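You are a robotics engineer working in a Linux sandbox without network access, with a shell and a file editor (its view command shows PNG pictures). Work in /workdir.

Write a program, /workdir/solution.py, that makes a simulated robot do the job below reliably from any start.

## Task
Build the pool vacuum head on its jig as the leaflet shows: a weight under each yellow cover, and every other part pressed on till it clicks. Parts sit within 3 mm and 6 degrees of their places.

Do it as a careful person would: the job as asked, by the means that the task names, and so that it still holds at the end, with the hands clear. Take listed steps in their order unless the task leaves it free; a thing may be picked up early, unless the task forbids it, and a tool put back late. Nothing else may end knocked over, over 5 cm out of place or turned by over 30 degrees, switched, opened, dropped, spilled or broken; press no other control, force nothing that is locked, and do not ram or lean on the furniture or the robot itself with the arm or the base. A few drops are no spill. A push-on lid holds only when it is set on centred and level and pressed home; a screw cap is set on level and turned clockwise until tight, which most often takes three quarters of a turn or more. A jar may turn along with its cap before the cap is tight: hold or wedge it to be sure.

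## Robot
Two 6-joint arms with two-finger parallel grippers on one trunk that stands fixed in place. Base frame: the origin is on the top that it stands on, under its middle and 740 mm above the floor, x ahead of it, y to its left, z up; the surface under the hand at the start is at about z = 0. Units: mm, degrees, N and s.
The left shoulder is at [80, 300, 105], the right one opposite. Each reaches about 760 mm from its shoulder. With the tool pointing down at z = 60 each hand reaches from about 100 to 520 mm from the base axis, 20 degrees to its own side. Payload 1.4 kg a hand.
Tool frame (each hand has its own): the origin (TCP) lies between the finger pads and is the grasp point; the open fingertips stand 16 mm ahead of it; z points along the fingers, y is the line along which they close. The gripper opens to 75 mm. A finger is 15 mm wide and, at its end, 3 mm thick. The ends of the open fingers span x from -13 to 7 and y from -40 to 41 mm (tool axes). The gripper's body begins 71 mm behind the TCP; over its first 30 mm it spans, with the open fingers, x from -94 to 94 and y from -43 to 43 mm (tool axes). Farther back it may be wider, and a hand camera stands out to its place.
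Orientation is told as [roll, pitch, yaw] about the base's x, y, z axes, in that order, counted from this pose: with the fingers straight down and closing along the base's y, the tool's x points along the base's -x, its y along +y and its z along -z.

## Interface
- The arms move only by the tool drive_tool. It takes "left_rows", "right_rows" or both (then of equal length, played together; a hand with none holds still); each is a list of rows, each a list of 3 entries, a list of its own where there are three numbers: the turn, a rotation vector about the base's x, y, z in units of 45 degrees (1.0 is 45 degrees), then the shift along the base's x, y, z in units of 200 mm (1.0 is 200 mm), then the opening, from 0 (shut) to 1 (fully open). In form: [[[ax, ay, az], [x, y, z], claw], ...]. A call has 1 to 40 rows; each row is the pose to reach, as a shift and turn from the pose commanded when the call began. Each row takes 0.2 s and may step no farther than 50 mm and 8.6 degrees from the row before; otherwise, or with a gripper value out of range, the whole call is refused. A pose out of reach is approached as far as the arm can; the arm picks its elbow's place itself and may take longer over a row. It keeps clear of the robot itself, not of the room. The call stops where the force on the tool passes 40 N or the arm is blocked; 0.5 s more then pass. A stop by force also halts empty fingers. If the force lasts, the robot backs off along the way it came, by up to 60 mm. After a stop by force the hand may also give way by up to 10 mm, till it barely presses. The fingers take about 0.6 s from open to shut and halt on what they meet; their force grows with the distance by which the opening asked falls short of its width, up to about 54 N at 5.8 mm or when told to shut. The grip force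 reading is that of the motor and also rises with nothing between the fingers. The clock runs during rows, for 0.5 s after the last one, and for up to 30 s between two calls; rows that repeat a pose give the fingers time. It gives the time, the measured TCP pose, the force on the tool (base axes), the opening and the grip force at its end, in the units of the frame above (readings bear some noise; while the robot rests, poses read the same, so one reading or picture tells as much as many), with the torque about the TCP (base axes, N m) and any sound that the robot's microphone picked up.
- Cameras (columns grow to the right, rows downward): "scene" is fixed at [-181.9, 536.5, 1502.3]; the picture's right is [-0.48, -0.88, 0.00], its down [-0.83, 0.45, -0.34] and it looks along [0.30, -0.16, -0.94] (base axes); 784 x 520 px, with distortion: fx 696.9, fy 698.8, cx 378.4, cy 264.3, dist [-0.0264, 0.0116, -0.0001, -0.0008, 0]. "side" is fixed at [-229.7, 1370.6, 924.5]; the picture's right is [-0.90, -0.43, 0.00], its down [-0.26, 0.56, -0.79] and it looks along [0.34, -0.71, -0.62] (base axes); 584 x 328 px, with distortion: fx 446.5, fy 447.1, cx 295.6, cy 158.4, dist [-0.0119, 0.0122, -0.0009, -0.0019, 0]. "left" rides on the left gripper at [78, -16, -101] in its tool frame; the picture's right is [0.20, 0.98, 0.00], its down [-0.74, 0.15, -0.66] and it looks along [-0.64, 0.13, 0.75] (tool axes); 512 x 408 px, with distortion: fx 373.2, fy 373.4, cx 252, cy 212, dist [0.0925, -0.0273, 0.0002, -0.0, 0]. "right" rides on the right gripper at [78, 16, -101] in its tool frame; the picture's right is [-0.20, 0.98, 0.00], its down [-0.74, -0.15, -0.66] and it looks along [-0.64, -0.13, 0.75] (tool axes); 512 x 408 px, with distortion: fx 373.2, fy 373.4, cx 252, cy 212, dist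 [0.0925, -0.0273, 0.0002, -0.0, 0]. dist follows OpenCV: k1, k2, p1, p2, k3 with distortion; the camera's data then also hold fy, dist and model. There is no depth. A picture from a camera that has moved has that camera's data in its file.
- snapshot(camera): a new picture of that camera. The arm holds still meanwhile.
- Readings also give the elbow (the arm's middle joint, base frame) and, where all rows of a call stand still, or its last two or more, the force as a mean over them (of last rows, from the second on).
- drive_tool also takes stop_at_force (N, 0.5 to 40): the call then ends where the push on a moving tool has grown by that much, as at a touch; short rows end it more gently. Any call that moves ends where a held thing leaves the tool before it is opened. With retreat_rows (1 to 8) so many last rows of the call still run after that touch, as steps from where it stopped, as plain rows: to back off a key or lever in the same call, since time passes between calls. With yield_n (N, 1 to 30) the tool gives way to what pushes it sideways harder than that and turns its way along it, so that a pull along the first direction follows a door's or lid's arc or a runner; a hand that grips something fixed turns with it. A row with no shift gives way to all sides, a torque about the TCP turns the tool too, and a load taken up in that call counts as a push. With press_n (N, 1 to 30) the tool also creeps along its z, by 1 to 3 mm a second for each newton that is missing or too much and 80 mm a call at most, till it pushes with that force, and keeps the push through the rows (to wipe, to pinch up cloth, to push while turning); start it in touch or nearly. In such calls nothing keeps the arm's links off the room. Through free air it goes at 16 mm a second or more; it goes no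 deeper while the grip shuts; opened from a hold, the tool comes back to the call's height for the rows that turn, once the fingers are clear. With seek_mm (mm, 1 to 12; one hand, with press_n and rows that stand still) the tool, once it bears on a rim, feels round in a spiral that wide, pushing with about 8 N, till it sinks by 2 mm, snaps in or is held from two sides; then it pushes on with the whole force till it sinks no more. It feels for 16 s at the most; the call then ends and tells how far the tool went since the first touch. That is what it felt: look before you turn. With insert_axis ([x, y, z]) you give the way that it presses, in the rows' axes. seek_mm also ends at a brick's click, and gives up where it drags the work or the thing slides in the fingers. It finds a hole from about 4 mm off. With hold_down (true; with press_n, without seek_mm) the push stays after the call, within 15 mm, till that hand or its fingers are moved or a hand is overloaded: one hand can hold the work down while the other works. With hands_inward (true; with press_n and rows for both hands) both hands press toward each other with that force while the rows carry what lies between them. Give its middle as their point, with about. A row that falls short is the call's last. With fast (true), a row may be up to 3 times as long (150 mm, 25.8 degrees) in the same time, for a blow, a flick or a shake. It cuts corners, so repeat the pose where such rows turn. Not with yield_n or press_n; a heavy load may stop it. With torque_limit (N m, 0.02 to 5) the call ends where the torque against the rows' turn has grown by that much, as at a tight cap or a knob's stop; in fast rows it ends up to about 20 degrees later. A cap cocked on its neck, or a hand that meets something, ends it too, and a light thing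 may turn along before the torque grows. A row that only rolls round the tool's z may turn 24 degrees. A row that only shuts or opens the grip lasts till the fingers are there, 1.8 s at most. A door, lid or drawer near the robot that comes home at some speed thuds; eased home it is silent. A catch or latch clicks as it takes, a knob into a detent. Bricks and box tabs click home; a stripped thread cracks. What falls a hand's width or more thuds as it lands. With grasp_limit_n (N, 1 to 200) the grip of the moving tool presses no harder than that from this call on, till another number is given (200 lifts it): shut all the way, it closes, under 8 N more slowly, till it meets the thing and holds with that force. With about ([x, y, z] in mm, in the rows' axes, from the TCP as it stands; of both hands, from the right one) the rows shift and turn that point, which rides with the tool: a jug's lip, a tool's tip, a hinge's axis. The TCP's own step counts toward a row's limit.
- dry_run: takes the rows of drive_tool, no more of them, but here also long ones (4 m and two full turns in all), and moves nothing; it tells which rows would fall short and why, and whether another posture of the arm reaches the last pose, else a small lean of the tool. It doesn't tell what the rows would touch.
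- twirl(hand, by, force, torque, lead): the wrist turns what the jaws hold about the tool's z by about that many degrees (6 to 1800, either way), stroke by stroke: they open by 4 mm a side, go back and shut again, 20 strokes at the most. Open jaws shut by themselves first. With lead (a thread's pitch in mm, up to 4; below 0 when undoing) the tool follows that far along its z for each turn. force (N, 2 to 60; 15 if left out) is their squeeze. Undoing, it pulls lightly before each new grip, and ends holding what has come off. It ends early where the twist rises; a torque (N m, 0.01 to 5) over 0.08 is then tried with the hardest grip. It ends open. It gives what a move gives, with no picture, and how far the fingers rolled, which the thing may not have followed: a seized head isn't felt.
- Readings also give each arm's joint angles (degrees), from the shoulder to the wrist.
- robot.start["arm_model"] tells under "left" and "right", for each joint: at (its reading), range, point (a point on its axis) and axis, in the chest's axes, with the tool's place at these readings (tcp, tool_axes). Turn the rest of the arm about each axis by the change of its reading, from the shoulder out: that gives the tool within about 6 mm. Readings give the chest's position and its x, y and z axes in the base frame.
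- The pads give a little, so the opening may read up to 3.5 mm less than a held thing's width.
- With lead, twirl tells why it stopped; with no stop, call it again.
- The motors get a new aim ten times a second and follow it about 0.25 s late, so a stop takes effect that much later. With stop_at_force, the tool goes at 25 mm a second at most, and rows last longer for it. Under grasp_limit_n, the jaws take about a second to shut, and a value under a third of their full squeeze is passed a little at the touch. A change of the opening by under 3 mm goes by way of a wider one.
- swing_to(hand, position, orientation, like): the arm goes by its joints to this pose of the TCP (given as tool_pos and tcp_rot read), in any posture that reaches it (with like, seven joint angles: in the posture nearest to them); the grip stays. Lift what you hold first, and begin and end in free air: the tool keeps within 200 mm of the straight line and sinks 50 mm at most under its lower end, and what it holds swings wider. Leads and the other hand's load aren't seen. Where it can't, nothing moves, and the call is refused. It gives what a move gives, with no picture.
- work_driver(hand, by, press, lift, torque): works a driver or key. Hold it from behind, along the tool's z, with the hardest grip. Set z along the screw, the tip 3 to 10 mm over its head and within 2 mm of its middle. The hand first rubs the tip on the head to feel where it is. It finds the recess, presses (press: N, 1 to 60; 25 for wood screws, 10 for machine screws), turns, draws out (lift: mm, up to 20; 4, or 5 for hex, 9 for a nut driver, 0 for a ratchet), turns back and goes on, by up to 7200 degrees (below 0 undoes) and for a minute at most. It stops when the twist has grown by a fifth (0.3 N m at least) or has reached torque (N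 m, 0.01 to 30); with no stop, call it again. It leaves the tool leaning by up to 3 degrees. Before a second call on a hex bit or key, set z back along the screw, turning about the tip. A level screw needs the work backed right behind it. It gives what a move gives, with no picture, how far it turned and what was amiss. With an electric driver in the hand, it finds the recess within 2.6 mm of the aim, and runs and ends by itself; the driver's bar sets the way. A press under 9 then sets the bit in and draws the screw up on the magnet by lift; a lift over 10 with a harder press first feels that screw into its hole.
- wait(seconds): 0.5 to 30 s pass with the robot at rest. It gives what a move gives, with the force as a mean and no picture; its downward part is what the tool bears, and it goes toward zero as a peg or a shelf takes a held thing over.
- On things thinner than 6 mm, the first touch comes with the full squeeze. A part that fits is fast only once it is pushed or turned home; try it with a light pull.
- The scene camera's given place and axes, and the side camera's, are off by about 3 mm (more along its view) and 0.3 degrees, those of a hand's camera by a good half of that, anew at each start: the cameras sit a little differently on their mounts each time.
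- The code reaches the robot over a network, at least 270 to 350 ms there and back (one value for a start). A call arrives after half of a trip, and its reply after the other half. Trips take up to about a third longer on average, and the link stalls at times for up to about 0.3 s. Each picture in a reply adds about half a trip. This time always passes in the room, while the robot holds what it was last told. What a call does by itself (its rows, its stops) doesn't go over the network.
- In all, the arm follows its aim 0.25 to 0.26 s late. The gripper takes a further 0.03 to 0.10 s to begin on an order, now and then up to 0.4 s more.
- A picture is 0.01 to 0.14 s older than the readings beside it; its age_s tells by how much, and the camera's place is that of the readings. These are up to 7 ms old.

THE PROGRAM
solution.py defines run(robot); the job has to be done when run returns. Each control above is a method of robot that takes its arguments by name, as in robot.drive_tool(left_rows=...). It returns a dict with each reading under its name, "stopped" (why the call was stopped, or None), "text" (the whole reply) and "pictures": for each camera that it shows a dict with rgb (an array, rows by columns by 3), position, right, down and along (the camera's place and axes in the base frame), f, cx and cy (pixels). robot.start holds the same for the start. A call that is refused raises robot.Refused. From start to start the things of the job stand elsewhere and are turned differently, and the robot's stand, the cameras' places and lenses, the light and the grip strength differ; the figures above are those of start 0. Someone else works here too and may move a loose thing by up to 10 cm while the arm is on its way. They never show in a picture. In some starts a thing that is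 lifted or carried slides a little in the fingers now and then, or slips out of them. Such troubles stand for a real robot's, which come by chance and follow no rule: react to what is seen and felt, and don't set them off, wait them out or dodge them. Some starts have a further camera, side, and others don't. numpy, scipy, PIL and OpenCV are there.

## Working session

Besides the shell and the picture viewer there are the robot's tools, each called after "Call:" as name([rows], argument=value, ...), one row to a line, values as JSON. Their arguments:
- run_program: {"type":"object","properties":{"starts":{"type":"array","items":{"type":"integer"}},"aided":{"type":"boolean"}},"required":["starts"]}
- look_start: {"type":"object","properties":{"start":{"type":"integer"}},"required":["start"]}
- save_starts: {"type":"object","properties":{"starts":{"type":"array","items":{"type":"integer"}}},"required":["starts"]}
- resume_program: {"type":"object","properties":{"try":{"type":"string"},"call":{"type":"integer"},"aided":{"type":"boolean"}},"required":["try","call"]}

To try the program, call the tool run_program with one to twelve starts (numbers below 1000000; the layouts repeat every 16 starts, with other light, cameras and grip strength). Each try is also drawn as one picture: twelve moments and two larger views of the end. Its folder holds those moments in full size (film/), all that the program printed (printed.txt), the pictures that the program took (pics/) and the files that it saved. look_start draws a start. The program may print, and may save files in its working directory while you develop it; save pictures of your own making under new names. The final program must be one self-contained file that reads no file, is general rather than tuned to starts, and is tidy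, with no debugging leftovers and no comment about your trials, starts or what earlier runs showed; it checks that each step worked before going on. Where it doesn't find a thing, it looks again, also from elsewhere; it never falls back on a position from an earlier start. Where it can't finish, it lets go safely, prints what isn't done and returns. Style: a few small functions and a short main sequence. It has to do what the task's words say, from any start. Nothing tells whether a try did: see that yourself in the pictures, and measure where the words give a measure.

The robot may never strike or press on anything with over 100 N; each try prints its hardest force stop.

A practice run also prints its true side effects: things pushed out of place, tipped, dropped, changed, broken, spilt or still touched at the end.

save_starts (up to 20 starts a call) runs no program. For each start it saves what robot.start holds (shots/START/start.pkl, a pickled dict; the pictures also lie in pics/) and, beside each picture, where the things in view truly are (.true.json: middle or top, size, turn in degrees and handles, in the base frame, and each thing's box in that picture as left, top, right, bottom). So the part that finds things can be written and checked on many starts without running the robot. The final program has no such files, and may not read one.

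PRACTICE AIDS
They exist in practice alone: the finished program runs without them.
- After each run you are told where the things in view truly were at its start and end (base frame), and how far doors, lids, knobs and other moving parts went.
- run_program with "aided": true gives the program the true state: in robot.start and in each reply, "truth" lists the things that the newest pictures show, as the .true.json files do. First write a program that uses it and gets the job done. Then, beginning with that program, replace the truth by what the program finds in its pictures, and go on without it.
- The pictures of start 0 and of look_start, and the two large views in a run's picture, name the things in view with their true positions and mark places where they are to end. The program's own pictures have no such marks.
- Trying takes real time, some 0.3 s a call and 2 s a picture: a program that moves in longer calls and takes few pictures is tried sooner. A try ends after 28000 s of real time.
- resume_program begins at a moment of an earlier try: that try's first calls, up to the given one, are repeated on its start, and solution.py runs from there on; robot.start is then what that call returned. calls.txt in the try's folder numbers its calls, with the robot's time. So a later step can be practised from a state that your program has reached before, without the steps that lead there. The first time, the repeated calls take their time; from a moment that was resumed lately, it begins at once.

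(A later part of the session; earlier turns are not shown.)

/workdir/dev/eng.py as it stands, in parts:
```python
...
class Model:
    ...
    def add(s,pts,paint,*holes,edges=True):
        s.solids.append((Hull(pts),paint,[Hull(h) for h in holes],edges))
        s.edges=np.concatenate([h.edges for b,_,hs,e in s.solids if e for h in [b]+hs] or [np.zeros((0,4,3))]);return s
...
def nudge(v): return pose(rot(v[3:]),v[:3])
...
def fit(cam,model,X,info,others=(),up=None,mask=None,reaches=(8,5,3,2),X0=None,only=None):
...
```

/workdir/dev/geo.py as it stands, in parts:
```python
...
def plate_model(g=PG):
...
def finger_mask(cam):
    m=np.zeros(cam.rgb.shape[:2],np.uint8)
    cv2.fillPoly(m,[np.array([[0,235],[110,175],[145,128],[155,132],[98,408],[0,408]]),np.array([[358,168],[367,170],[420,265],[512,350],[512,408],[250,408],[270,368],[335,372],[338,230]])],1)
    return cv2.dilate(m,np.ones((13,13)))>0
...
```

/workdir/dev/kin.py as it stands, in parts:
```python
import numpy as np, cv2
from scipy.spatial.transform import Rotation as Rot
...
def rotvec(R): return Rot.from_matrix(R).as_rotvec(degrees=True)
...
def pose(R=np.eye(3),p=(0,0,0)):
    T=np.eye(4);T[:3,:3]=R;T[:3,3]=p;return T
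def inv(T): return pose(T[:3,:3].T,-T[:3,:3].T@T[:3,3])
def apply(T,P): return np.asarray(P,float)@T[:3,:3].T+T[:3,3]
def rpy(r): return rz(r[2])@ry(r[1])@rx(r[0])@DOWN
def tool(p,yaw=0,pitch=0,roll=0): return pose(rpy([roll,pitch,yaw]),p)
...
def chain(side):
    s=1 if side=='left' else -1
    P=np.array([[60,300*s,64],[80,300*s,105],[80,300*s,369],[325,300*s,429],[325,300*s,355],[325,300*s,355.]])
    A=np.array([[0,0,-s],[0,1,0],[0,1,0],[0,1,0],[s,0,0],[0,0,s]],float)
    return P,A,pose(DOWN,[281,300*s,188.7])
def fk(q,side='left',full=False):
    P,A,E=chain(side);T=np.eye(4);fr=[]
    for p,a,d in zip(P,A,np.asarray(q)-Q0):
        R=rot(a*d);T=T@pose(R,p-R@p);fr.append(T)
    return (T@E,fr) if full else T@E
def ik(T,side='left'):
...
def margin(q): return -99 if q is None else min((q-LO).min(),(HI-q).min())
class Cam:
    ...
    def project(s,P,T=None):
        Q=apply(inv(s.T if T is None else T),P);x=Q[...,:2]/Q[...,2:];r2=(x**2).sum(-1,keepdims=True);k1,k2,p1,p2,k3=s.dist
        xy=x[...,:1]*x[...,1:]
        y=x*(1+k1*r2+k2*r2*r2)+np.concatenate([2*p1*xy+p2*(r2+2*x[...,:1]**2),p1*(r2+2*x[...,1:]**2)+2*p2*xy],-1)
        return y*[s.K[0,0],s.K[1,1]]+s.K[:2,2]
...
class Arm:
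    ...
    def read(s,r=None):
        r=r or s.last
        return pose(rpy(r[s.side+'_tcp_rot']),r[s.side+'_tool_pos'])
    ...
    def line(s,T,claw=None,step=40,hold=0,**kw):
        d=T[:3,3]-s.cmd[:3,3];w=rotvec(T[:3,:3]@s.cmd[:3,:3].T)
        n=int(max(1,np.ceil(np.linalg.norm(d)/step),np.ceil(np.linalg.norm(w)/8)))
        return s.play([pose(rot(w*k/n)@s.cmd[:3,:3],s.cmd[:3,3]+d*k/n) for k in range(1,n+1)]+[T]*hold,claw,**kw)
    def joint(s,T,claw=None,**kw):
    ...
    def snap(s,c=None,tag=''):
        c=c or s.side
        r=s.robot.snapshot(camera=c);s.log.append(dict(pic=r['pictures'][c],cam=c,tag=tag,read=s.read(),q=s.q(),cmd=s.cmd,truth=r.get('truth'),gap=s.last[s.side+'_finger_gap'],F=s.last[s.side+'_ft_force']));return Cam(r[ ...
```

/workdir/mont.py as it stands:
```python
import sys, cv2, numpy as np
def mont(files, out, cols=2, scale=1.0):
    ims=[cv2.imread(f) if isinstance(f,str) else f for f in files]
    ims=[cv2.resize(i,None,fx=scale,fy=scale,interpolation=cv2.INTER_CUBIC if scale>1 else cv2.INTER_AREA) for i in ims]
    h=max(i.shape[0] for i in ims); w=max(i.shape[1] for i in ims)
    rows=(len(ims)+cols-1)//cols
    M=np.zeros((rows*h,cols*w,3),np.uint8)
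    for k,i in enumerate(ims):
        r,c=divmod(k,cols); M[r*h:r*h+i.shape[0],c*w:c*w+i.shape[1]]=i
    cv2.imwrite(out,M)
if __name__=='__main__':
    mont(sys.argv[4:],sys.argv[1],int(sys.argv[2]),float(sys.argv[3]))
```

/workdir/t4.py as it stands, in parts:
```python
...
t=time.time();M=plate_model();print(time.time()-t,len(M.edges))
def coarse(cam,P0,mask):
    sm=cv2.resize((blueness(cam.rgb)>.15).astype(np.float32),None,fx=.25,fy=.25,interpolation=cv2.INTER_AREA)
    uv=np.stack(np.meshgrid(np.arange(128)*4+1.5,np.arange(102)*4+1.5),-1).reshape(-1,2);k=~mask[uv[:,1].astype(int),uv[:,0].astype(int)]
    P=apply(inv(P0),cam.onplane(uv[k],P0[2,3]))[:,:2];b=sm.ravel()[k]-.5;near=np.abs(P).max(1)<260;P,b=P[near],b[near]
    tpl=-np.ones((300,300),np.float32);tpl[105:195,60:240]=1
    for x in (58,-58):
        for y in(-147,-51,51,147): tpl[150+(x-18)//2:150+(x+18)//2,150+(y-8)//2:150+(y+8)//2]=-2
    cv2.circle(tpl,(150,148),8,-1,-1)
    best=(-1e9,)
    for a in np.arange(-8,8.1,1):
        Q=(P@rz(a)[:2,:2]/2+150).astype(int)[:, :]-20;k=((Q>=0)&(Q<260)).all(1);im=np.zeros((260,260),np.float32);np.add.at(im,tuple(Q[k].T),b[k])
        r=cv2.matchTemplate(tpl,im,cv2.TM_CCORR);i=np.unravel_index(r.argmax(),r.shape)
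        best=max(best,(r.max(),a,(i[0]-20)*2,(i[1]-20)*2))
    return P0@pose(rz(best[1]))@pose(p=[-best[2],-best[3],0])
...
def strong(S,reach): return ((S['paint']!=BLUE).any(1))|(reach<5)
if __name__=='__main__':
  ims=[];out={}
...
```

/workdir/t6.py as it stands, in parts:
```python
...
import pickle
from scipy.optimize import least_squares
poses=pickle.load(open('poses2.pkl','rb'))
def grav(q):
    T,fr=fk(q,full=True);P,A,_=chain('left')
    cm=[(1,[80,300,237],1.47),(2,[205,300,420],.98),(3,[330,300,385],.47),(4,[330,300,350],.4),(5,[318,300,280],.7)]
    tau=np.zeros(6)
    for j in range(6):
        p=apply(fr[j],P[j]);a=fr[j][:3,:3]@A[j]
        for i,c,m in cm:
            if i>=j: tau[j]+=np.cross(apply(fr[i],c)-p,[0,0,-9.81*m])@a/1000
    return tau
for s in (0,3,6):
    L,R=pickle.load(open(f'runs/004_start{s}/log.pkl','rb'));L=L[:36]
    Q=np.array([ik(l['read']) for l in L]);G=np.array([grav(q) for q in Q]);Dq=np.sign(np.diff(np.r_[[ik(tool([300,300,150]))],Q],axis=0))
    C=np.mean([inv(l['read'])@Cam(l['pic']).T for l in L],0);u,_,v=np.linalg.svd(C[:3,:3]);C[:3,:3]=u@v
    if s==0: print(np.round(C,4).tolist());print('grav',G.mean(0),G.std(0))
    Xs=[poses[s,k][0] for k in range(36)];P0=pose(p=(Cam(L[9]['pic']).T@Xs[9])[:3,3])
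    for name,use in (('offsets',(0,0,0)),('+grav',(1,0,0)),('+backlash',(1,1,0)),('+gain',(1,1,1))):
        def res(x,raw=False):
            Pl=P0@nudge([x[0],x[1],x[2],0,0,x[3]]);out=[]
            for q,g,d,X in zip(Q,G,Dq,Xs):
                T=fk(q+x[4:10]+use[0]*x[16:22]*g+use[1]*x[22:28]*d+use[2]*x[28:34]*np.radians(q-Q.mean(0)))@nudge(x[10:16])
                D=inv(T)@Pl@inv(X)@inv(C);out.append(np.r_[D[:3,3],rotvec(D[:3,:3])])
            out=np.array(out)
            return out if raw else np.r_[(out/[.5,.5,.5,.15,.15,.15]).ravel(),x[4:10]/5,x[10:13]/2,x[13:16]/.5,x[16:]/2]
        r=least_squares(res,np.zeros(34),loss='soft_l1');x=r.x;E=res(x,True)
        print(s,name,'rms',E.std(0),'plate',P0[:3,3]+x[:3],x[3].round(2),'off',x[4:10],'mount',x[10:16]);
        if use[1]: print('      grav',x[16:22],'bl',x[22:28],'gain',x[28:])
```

```bash
cd /workdir; python3 - <<'E'
import re,pickle
g=pickle.load(open('pg.pkl','rb'))
s=open('dev/geo.py').read()
s=re.sub(r"PG=dict\(.*\)\n","PG="+repr(g)+"\n",s,count=1)
t=open('t4.py').read()
s+=t[t.index('def coarse'):t.index("if __name__")]
s+='''
from scipy.optimize import least_squares
MOUNT=pose(np.array([[0.2027,-0.7386,-0.6429],[0.9792,0.1533,0.1327],[0.0005,-0.6565,0.7543]]),[77.7,-16,-100.8])
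u,_,v=np.linalg.svd(MOUNT[:3,:3]);MOUNT[:3,:3]=u@v
def grav(q):
    T,fr=fk(q,full=True);P,A,_=chain('left')
    cm=[(1,[80,300,237],1.47),(2,[205,300,420],.98),(3,[330,300,385],.47),(4,[330,300,350],.4),(5,[318,300,280],.7)]
    tau=np.zeros(6)
    for j in range(1,5):
        p=apply(fr[j],P[j]);a=fr[j][:3,:3]@A[j]
        m=sum((apply(fr[i],c)-p)*w for i,c,w in cm if i>=j);tau[j]=(m[0]*a[1]-m[1]*a[0])*9.81e-3
    return tau
GIVE=np.array([0,.05,.06,.6,.6,0])
class Cal:
    def __init__(s): s.x=np.zeros(17);s.x[4]=.7;s.x[8]=-2.4;s.x0=s.x.copy();s.obs=[]
    def base(s,x): return pose(p=[60,300,0])@nudge(x[:6])@pose(p=[-60,-300,0])
    def true(s,q,x=None,g=None):
        x=s.x if x is None else x
        return s.base(x)@fk(q+np.r_[0,x[6:11]]+GIVE*(grav(q) if g is None else g))
    def mount(s,x=None): return nudge((s.x if x is None else x)[11:])@MOUNT
    def toread(s,T):
        q=ik(inv(s.base(s.x))@T)
        return None if q is None else q-np.r_[0,s.x[6:11]]-GIVE*grav(q)
    def solve(s):
        G=[grav(q) for q,_ in s.obs]
        def res(x):
            o=[]
            for (q,C),g in zip(s.obs,G):
                D=inv(s.true(q,x,g))@C@inv(s.mount(x));o.append(np.r_[D[:3,3]/.5,rotvec(D[:3,:3])/.18])
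            return np.r_[np.ravel(o),(x-s.x0)/[10,10,2,.5,.5,2,.5,.5,1.5,2,2,1.3,1.3,1.3,.15,.15,.15]]
        r=least_squares(res,s.x,loss='soft_l1');s.x=r.x;return r.fun[:-17].reshape(-1,6)*[.5,.5,.5,.18,.18,.18]
class TArm(Arm):
    def __init__(s,robot): Arm.__init__(s,robot,'left');s.cal=Cal()
    def tcp(s): return s.cal.true(ik(s.read()))
    def aim(s,T): return fk(s.cal.toread(T))
    def go(s,T,claw=None,**kw): return s.joint(s.aim(T),claw,**kw)
    def lin(s,T,claw=None,**kw): return s.line(s.aim(T),claw,**kw)
    def see(s,tag=''):
        c=s.snap(tag=tag);c.T=s.tcp()@s.cal.mount();s.log[-1]['T']=c.T;s.log[-1]['tcp']=s.tcp();s.log[-1]['cal']=s.cal.x.copy();return c
def calibrate(L,P0,M):
    P=None
    for p,yaw,pit,roll in (([10,-20,130],0,10,0),([5,-110,100],-70,20,5),([-10,20,120],-75,25,-8),([0,130,110],-30,20,0),([-20,100,110],75,15,8),([0,-60,100],60,15,-5)):
        L.go(tool(P0[:3,3]+p,yaw,pit,roll));cam=L.see('cal');mask=finger_mask(cam)
        X=inv(cam.T)@coarse(cam,P0,mask);X,sc,S,H=fit(cam,M,X,info,mask=mask,reaches=(20,12,8,5,3,2),only=strong)
        L.cal.obs.append((ik(L.read()),P0@inv(X)));r=L.cal.solve();print('cal',round(sc,2),r[-1])
    print(L.cal.x,r.std(0))
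def scene_plate(cam,M):
    P=coarse(cam,pose(p=[290,370,22]),np.zeros((600,800),bool))
    return P
'''
open('dev/geo.py','w').write(s)
s=open('dev/kin.py').read()
s=s.replace("import numpy as np, cv2","import os\nos.environ['OMP_NUM_THREADS']=os.environ['OPENBLAS_NUM_THREADS']='1'\nimport numpy as np, cv2")
open('dev/kin.py','w').write(s)
E
cat > dev/exp.py <<'E'
from geo import *
import pickle,sys
def view(L,target,dist,yaw,pitch,up=.2,tag=''):
    R=rpy([0,pitch,yaw]);C=R@MOUNT[:3,:3];c=np.array(target)-dist*(C[:,2]-up*C[:,1])
    T=pose(R,c-R@MOUNT[:3,3]);q=L.cal.toread(T)
    if margin(q)<1: print('skip',tag,q);return
    print(tag,T[:3,3])
    if hasattr(L,'robot'): L.go(T);L.see(tag)
def tour(L):
    for y,p in ((30,0),(60,-20),(100,10),(0,-35),(130,-20)): view(L,[103,664,18],135,y,p,.3,'wheel')
    if hasattr(L,'robot'): L.go(tool([200,640,130],50))
    for y,p in ((40,-15),(90,-25),(10,-35),(65,-45)): view(L,[383,773,14],165,y,p,.3,'lying')
    for y,p,z in ((45,-35,30),(20,-40,30),(75,-35,40),(45,-45,80),(75,-40,90)): view(L,[470,760,z],250,y,p,.15,'handle')
    if hasattr(L,'robot'): L.go(tool([300,500,150],30))
    for y,p in ((20,10),(60,-10),(-20,-15),(20,-25)): view(L,[432,445,25],180,y,p,.25,'cuff')
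def run(robot):
    sys.stdout=open('out.txt','w')
    L=TArm(robot);R=Arm(robot,'right');M=plate_model()
    calibrate(L,pose(p=[270,345,22]),M)
    L.go(tool([270,345,90],-90,20))
    for c in (1,.8,.6,.4,.2,0,1):
        L.line(L.cmd,c,hold=3);L.see('gap')
    L.go(tool([200,560,140],40))
    tour(L)
    L.go(tool([300,300,150]))
    L.go(tool([250,40,130],-60))
    R.joint(tool([300,-170,150],100,-49))
    for yaw in (-90,-45,0,45):
        L.go(tool([280,60,120],yaw));R.snap(tag='gripper');R.log[-1]['tcp']=L.tcp()
    pickle.dump((L.log,R.log),open('log.pkl','wb'));sys.stdout.close();sys.stdout=sys.__stdout__
if __name__=='__main__':
    class A: cal=Cal()
    tour(A);print(ik(tool([300,-170,150],100,-49),'right'))
E
cd dev; python3 exp.py
```

```text
wheel [118.88 678.13  45.62]
wheel [104.34 674.9   51.08]
skip wheel [-87.58  48.7   55.64  87.1   87.15  12.12]
wheel [104.21 668.29  52.57]
wheel [ 93.21 668.99  51.08]
skip lying None
skip lying None
lying [357.58 770.23  64.69]
lying [367.13 742.96  59.49]
handle [400.44 674.28  90.33]
handle [366.18 710.05  80.54]
handle [452.62 650.98 100.33]
handle [394.21 668.05 120.35]
handle [451.37 646.31 140.54]
skip cuff [-21.09  62.19  17.78 111.06  89.94  -1.12]
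cuff [424.9  430.72  87.71]
cuff [411.62 451.36  86.08]
cuff [402.63 433.26  81.45]
[  7.72  -2.11 106.46  78.27  41.05 -93.47]
```

```bash
cd /workdir; sed -i 's/view(L,\[432,445,25\],180/view(L,[432,445,25],200/' dev/exp.py
```

```text
(no output)
```

Call:
run_program(starts=[0], aided=true)

```text
start 0: the program crashed; ended at 0 s after 0 calls; force stops 0; side effects: none; picture: runs/005_start0/film.png
truly, at the start (base frame, mm): steel weight middle [122.0, -33.0, 7.0], turned 170.0 degrees; steel weight middle [115.0, 117.0, 7.0], turned 19.0 degrees; steel weight middle [427.0, 374.0, 7.0], turned 18.0 degrees; steel weight middle [306.0, 102.0, 7.0], turned -47.0 degrees; vacuum wheel middle [539.0, 642.0, 18.0], turned -67.0 degrees; vacuum wheel middle [241.0, 810.0, 18.0], turned -53.0 degrees; vacuum wheel middle [103.0, 664.0, 18.0], turned -173.0 degrees; vacuum wheel middle [265.0, 674.0, 27.0], turned -44.0 degrees; vacuum wheel middle [383.0, 773.0, 14.0], turned 55.0 degrees; vacuum wheel middle [282.0, 795.0, 14.0], turned -85.0 degrees; vacuum wheel middle [254.0, 577.0, 18.0], turned -129.0 degrees; vacuum wheel middle [169.0, 713.0, 18.0], turned -120.0 degrees; weight cover middle [423.0, 219.0, 9.0], turned 14.0 degrees; weight cover middle [369.0, -34.0, 9.0], turned 77.0 degrees; weight cover middle [407.0, 90.0, 9.0], turned 133.0 degrees; weight cover middle [510.0, -51.0, 9.0], turned -112.0 degrees
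truly, at the end (base frame, mm): steel weight middle [122.0, -33.0, 7.0], turned 170.0 degrees; steel weight middle [115.0, 117.0, 7.0], turned 19.0 degrees; steel weight middle [427.0, 374.0, 7.0], turned 18.0 degrees; steel weight middle [306.0, 102.0, 7.0], turned -47.0 degrees; vacuum wheel middle [539.0, 642.0, 18.0], turned -67.0 degrees; vacuum wheel middle [241.0, 810.0, 18.0], turned -53.0 degrees; vacuum wheel middle [103.0, 664.0, 18.0], turned -173.0 degrees; vacuum wheel middle [265.0, 674.0, 27.0], turned -44.0 degrees; vacuum wheel middle [383.0, 773.0, 14.0], turned 55.0 degrees; vacuum wheel middle [282.0, 795.0, 14.0], turned -85.0 degrees; vacuum wheel middle [254.0, 577.0, 18.0], turned -129.0 degrees; vacuum wheel middle [169.0, 713.0, 18.0], turned -120.0 degrees; weight cover middle [423.0, 219.0, 9.0], turned 14.0 degrees; weight cover middle [369.0, -34.0, 9.0], turned 77.0 degrees; weight cover middle [407.0, 90.0, 9.0], turned 133.0 degrees; weight cover middle [510.0, -51.0, 9.0], turned -112.0 degrees
Traceback (most recent call last):
  File "/workdir/dev/exp.py", line 19, in run
    calibrate(L,pose(p=[270,345,22]),M)
    ~~~~~~~~~^^^^^^^^^^^^^^^^^^^^^^^^^^
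  File "/workdir/dev/geo.py", line 89, in calibrate
    L.go(tool(P0[:3,3]+p,yaw,pit,roll));cam=L.see('cal');mask=finger_mask(cam)
    ~~~~^^^^^^^^^^^^^^^^^^^^^^^^^^^^^^^
  File "/workdir/dev/geo.py", line 82, in go
    def go(s,T,claw=None,**kw): return s.joint(s.aim(T),claw,**kw)
                                       ~~~~~~~^^^^^^^^^^^^^^^^^^^^
  File "/workdir/dev/kin.py", line 88, in joint
    assert margin(b)>0,(T,b)
           ^^^^^^^^^^^
AssertionError: (array([[ -0.98,  -0.  ,  -0.2 , 268.79],
       [  0.  ,   1.  ,  -0.  , 324.21],
       [  0.2 ,  -0.  ,  -0.98, 160.34],
       [  0.  ,   0.  ,   0.  ,   1.  ]]), array([-4.95,  6.18, 93.03, 92.01, 90.81, -4.89]))
```

```bash
cd /workdir; d=$(ls -d runs/*_start0 | tail -1); grep -v cmd $d/out.txt | head -8; grep stopped $d/out.txt; cat > t3.py <<E
import sys;sys.path.insert(0,'dev')
from kin import *
import pickle
from mont import mont
L,R=pickle.load(open('$d/log.pkl','rb'))
mont([l['pic']['rgb'][::-1,::-1,::-1][130:,50:460] for l in L if l['tag'] in('wheel','lying','handle','cuff')],'v/a.png',4,1)
mont([l['pic']['rgb'][...,::-1] for l in R]+[l['pic']['rgb'][...,::-1] for l in L if l['tag']=='gap'][1:6:4],'v/b.png',3,1)
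E
python3 t3.py
```

```text
Traceback (most recent call last):
  File "/workdir/t3.py", line 5, in <module>
    L,R=pickle.load(open('runs/005_start0/log.pkl','rb'))
                    ~~~~^^^^^^^^^^^^^^^^^^^^^^^^^^^^^^^^
FileNotFoundError: [Errno 2] No such file or directory: 'runs/005_start0/log.pkl'
```

View /workdir/v/a.png

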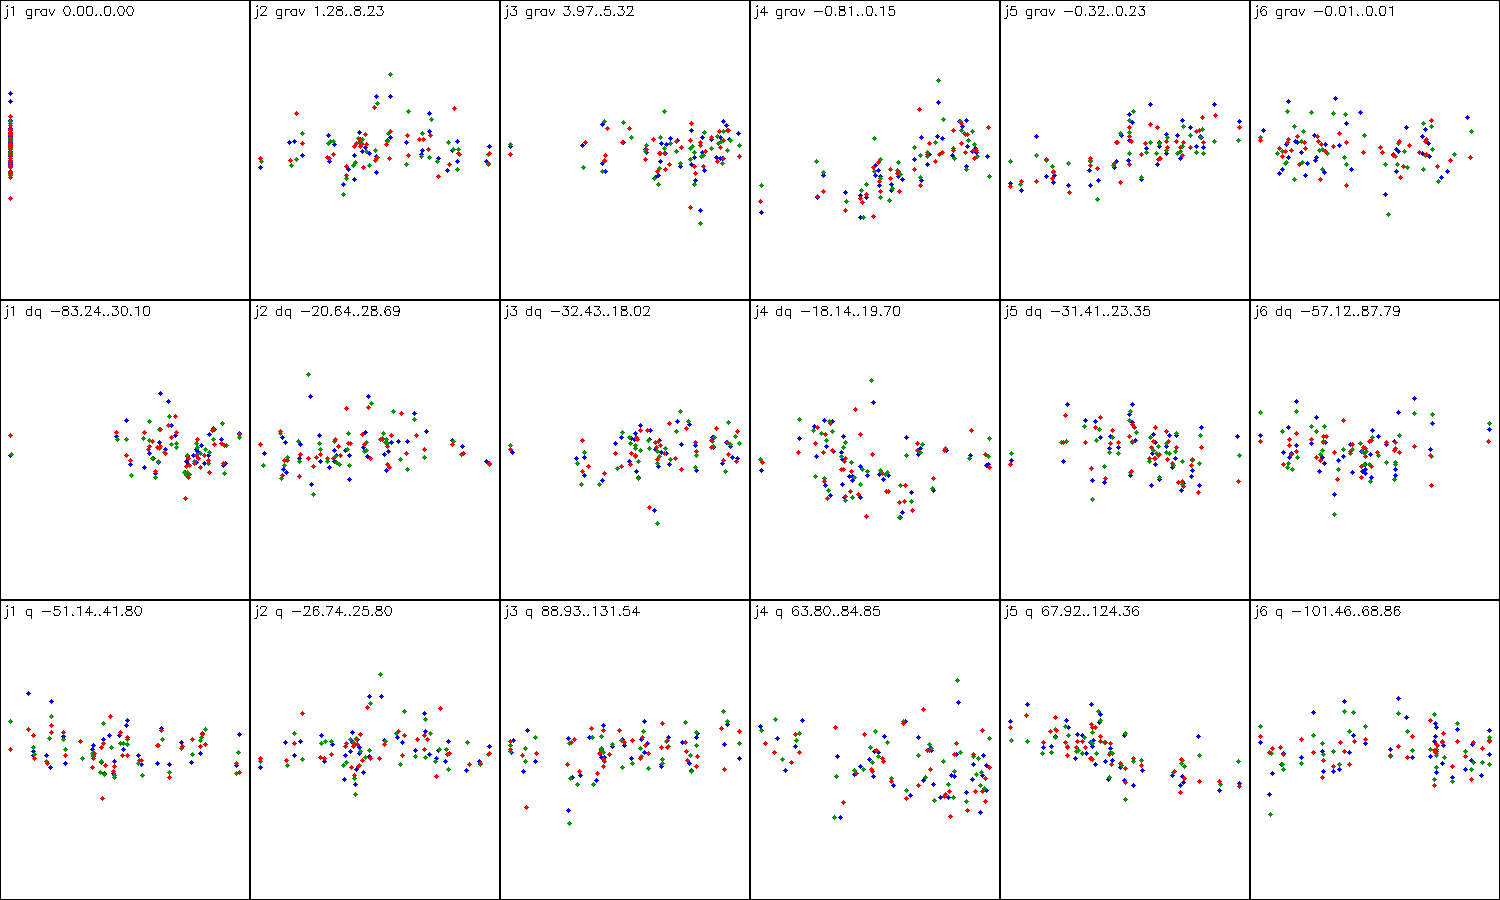

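View /workdir/v/b.png

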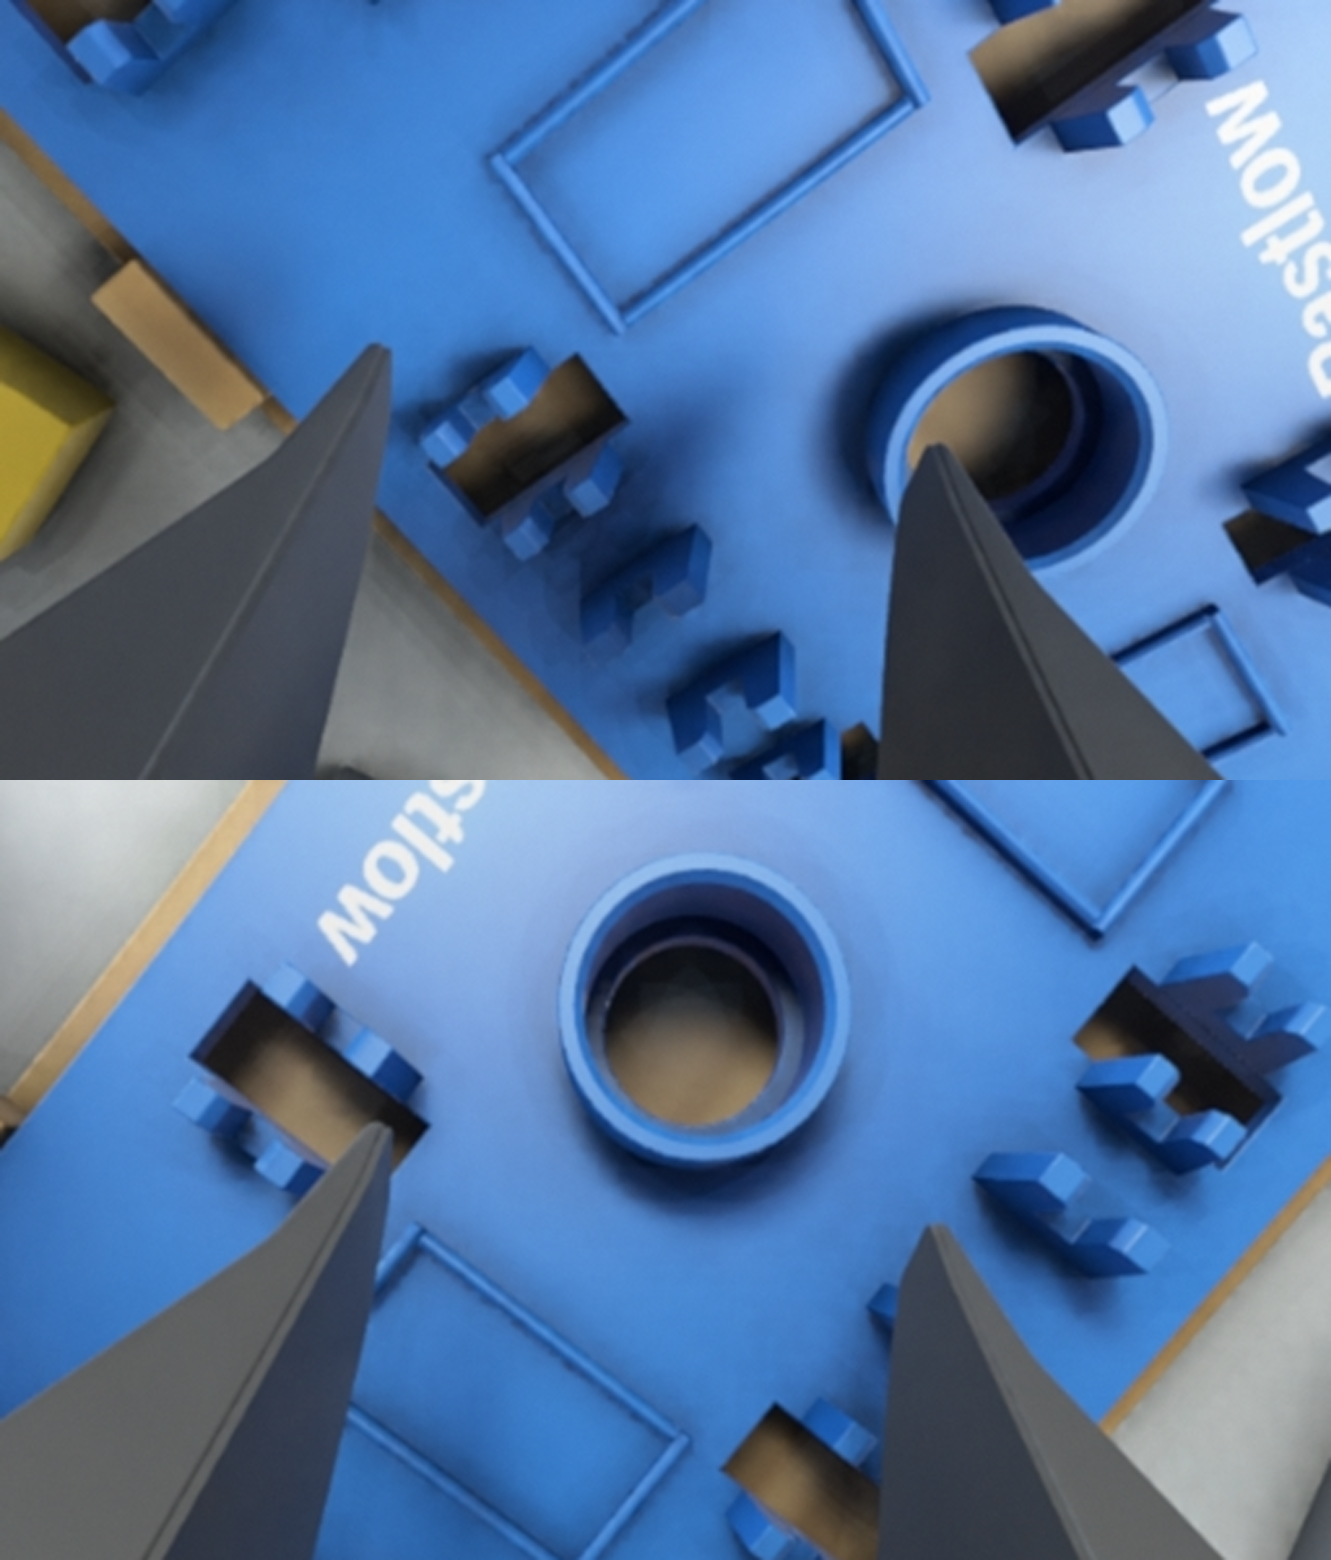

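```bash
cd /workdir; python3 - <<'E'
s=open('dev/geo.py').read()
s=s.replace("(([10,-20,130],0,10,0),([5,-110,100],-70,20,5),([-10,20,120],-75,25,-8),([0,130,110],-30,20,0),([-20,100,110],75,15,8),([0,-60,100],60,15,-5))","CALV")
s+="CALV=(([0,-20,110],0,3,0),([5,-110,100],-70,20,5),([-10,20,120],-75,25,-8),([0,130,100],-50,15,0),([-20,100,100],75,10,0),([0,-60,90],60,10,-5))\n"
open('dev/geo.py','w').write(s)
import sys;sys.path.insert(0,'dev')
from geo import *
c=Cal()
for p,y,a,b in CALV: print(c.toread(tool(np.add([270,345,22],p),y,a,b)))
for T in (tool([270,345,90],-90,20),tool([200,560,140],40),tool([200,640,130],50),tool([300,500,150],30),tool([300,300,150]),tool([250,40,130],-60),tool([280,60,120],45),tool([280,60,120],-90)): print(margin(c.toread(T)))
E
```

```text
[ -5.51  -2.2  104.5   81.89  90.22  -5.51]
[ 34.97   6.05 103.93  85.24 105.97 -33.94]
[  8.    -0.11 108.5   91.06 109.54 -62.11]
[-22.7    3.46 104.29  78.01 104.14 -72.15]
[-46.29   7.5   98.54  84.21  84.67  28.26]
[-13.36  -7.01 115.46  76.03  79.06  46.76]
17.967601745644913
4.948885901617857
-0.21454093413385067
1.2518762061362594
4.410934601177573
5.142367011386767
10.082423995834503
8.015516426193074
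```

```bash
cd /workdir; sed -i 's/(\[-10,20,120\],-75,25,-8)/([-10,20,100],-75,22,-4)/' dev/geo.py; sed -i 's/tool(\[200,640,130\],50)/tool([200,640,130],50,-15)/; s/tool(\[300,500,150\],30)/tool([300,500,150],30,-15)/' dev/exp.py
```

```text
(no output)
```

Call:
run_program(starts=[0])

```text
start 0: the program ran to its end; ended at 110 s after 69 calls; force stops 0; side effects: none; picture: runs/006_start0/film.png
truly, at the start (base frame, mm): steel weight middle [122.0, -33.0, 7.0], turned 170.0 degrees; steel weight middle [115.0, 117.0, 7.0], turned 19.0 degrees; steel weight middle [427.0, 374.0, 7.0], turned 18.0 degrees; steel weight middle [306.0, 102.0, 7.0], turned -47.0 degrees; vacuum wheel middle [539.0, 642.0, 18.0], turned -67.0 degrees; vacuum wheel middle [241.0, 810.0, 18.0], turned -53.0 degrees; vacuum wheel middle [103.0, 664.0, 18.0], turned -173.0 degrees; vacuum wheel middle [265.0, 674.0, 27.0], turned -44.0 degrees; vacuum wheel middle [383.0, 773.0, 14.0], turned 55.0 degrees; vacuum wheel middle [282.0, 795.0, 14.0], turned -85.0 degrees; vacuum wheel middle [254.0, 577.0, 18.0], turned -129.0 degrees; vacuum wheel middle [169.0, 713.0, 18.0], turned -120.0 degrees; weight cover middle [423.0, 219.0, 9.0], turned 14.0 degrees; weight cover middle [369.0, -34.0, 9.0], turned 77.0 degrees; weight cover middle [407.0, 90.0, 9.0], turned 133.0 degrees; weight cover middle [510.0, -51.0, 9.0], turned -112.0 degrees
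truly, at the end (base frame, mm): steel weight middle [122.0, -33.0, 7.0], turned 170.0 degrees; steel weight middle [115.0, 117.0, 7.0], turned 19.0 degrees; steel weight middle [427.0, 374.0, 7.0], turned 18.0 degrees; steel weight middle [306.0, 102.0, 7.0], turned -47.0 degrees; vacuum wheel middle [539.0, 642.0, 18.0], turned -67.0 degrees; vacuum wheel middle [241.0, 810.0, 18.0], turned -53.0 degrees; vacuum wheel middle [103.0, 664.0, 18.0], turned -173.0 degrees; vacuum wheel middle [265.0, 674.0, 27.0], turned -44.0 degrees; vacuum wheel middle [383.0, 773.0, 14.0], turned 55.0 degrees; vacuum wheel middle [282.0, 795.0, 14.0], turned -85.0 degrees; vacuum wheel middle [254.0, 577.0, 18.0], turned -129.0 degrees; vacuum wheel middle [169.0, 713.0, 18.0], turned -120.0 degrees; weight cover middle [423.0, 219.0, 9.0], turned 14.0 degrees; weight cover middle [369.0, -34.0, 9.0], turned 77.0 degrees; weight cover middle [407.0, 90.0, 9.0], turned 133.0 degrees; weight cover middle [510.0, -51.0, 9.0], turned -112.0 degrees
```

```bash
cd /workdir; d=$(ls -d runs/*_start0 | tail -1); grep -v cmd $d/out.txt | head -8; grep stopped $d/out.txt; sed -i "s#runs/005_start0#$d#" t3.py; python3 t3.py
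```

```text
cal 0.72 [ 0.02 -0.01 -0.02 -0.01 -0.02  0.01]
cal 0.72 [-0.1   0.08  0.08 -0.05  0.06 -0.04]
cal 0.75 [ 0.15 -0.13  0.45 -0.   -0.01 -0.08]
cal 0.77 [-0.25 -0.07 -0.    0.1  -0.05  0.03]
cal 0.74 [-0.22 -0.07 -0.   -0.11 -0.04  0.13]
cal 0.68 [ 0.1   0.72  0.46 -0.02 -0.01  0.02]
[-4.57 -7.54 -0.61 -0.1  -0.29 -0.56 -0.06  0.09 -2.84  1.44 -1.88 -1.23 -0.29  0.08  0.02 -0.1   0.01] [0.36 0.47 0.29 0.06 0.07 0.09]
wheel [118.88 678.13  45.62]
```

View /workdir/v/a.png

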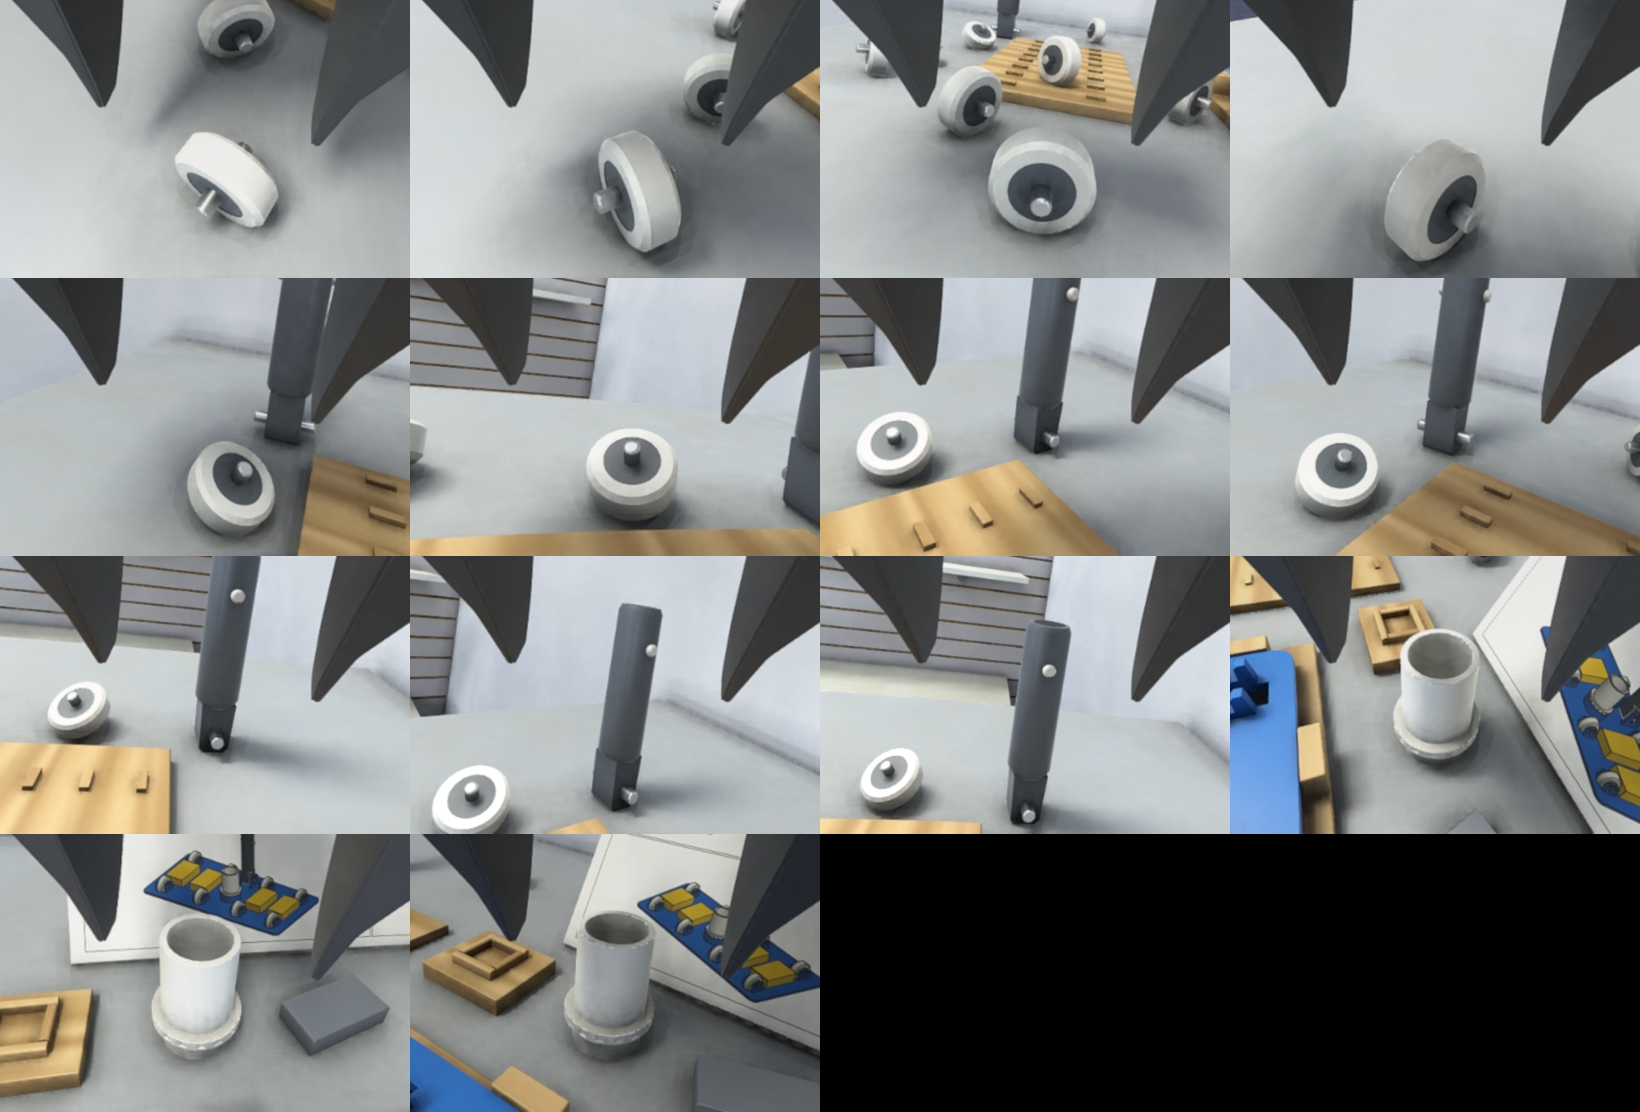

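View /workdir/v/b.png

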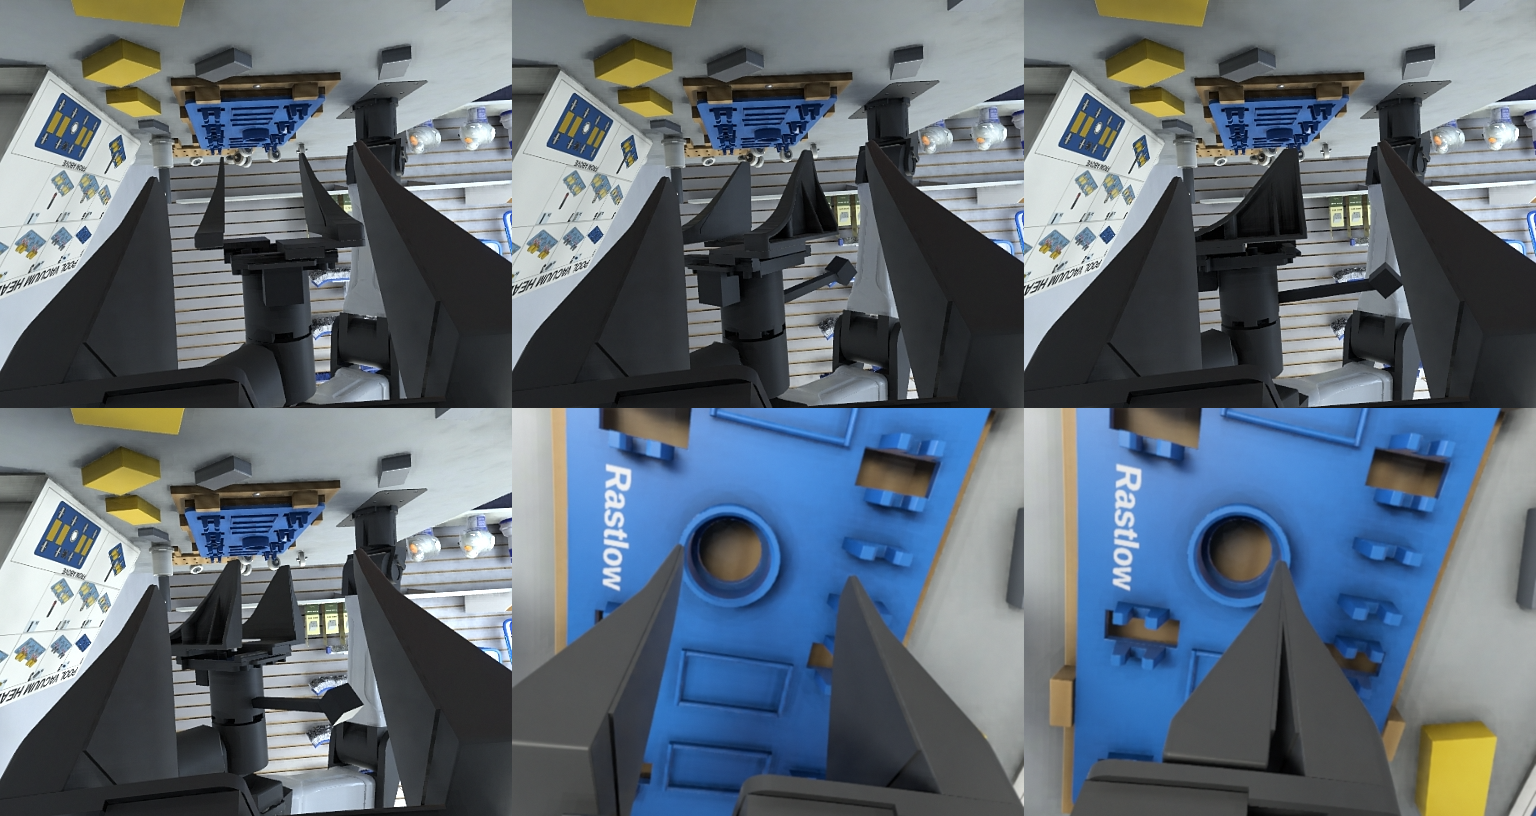

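```bash
cd /workdir; cat > t9.py <<'E'
import sys;sys.path.insert(0,'dev')
from geo import *
import pickle
from mont import mont
L,R=pickle.load(open('runs/006_start0/log.pkl','rb'))
# align the right camera by hand-picked points: camera cube and finger tips
pts=[(0,[0,38.5,16],[221,158]),(0,[0,-38.5,16],[301,152]),(1,[78,-16,-104],[840-512,270]),(2,[78,-16,-104],[1386-1024,281]),(3,[78,-16,-104],[345,705-408]),(1,[0,38.5,16],[746-512,161]),(1,[0,-38.5,16],[806-512,151]),(3,[0,38.5,16],[286,565-408]),(3,[0,-38.5,16],[231,565-408]),(2,[0,-38.5,16],[1294-1024,148])]
cams=[Cam(r['pic']) for r in R]
def res(x): return np.r_[np.ravel([cams[k].project(apply(R[k]['tcp'],p),cams[k].T@nudge(x))-uv for k,p,uv in pts]),x/[8,8,8,3,3,3]]
r=least_squares(res,np.zeros(6),loss='soft_l1');print(r.x,r.fun)
ims=[]
for k,plane in ((2,'xz'),(0,'yz')):
    A,Z=np.meshgrid(np.arange(-110,110,.28),np.arange(-180,30,.28))
    P=np.stack([A,0*A-40,Z],-1) if plane=='xz' else np.stack([0*A-3,A,Z],-1)
    uv=cams[k].project(apply(R[k]['tcp'],P),cams[k].T@nudge(r.x)).astype(np.float32)
    im=cv2.convertScaleAbs(cv2.remap(cams[k].rgb[...,::-1].copy(),uv,None,cv2.INTER_CUBIC),alpha=2)
    for a in range(-100,101,20): x=int((a+110)/.28);cv2.line(im,(x,0),(x,750),(0,0,255));cv2.putText(im,str(a),(x,12),0,.45,(0,0,255))
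    for z in range(-160,21,20): y=int((z+180)/.28);cv2.line(im,(0,y),(790,y),(0,0,255));cv2.putText(im,str(z),(0,y),0,.45,(0,0,255))
    ims.append(im)
mont(ims,'v/a.png',2)
print([l['gap'] for l in L if l['tag']=='gap'])
E
python3 t9.py
```

```text
[-18.71  -7.32  13.85  -1.7    2.98  -4.15] [-0.51  0.5   2.46  0.29  1.85  0.56 -0.31 -1.06 -1.23 -0.13 -1.98  1.48  3.67 -0.91 -0.29 -0.2   2.85 -3.58 -2.69  1.19 -2.34 -0.91  1.73 -0.57  0.99 -1.38]
[74.8, 60.1, 44.9, 30.0, 15.2, 0.2, 74.9]
```

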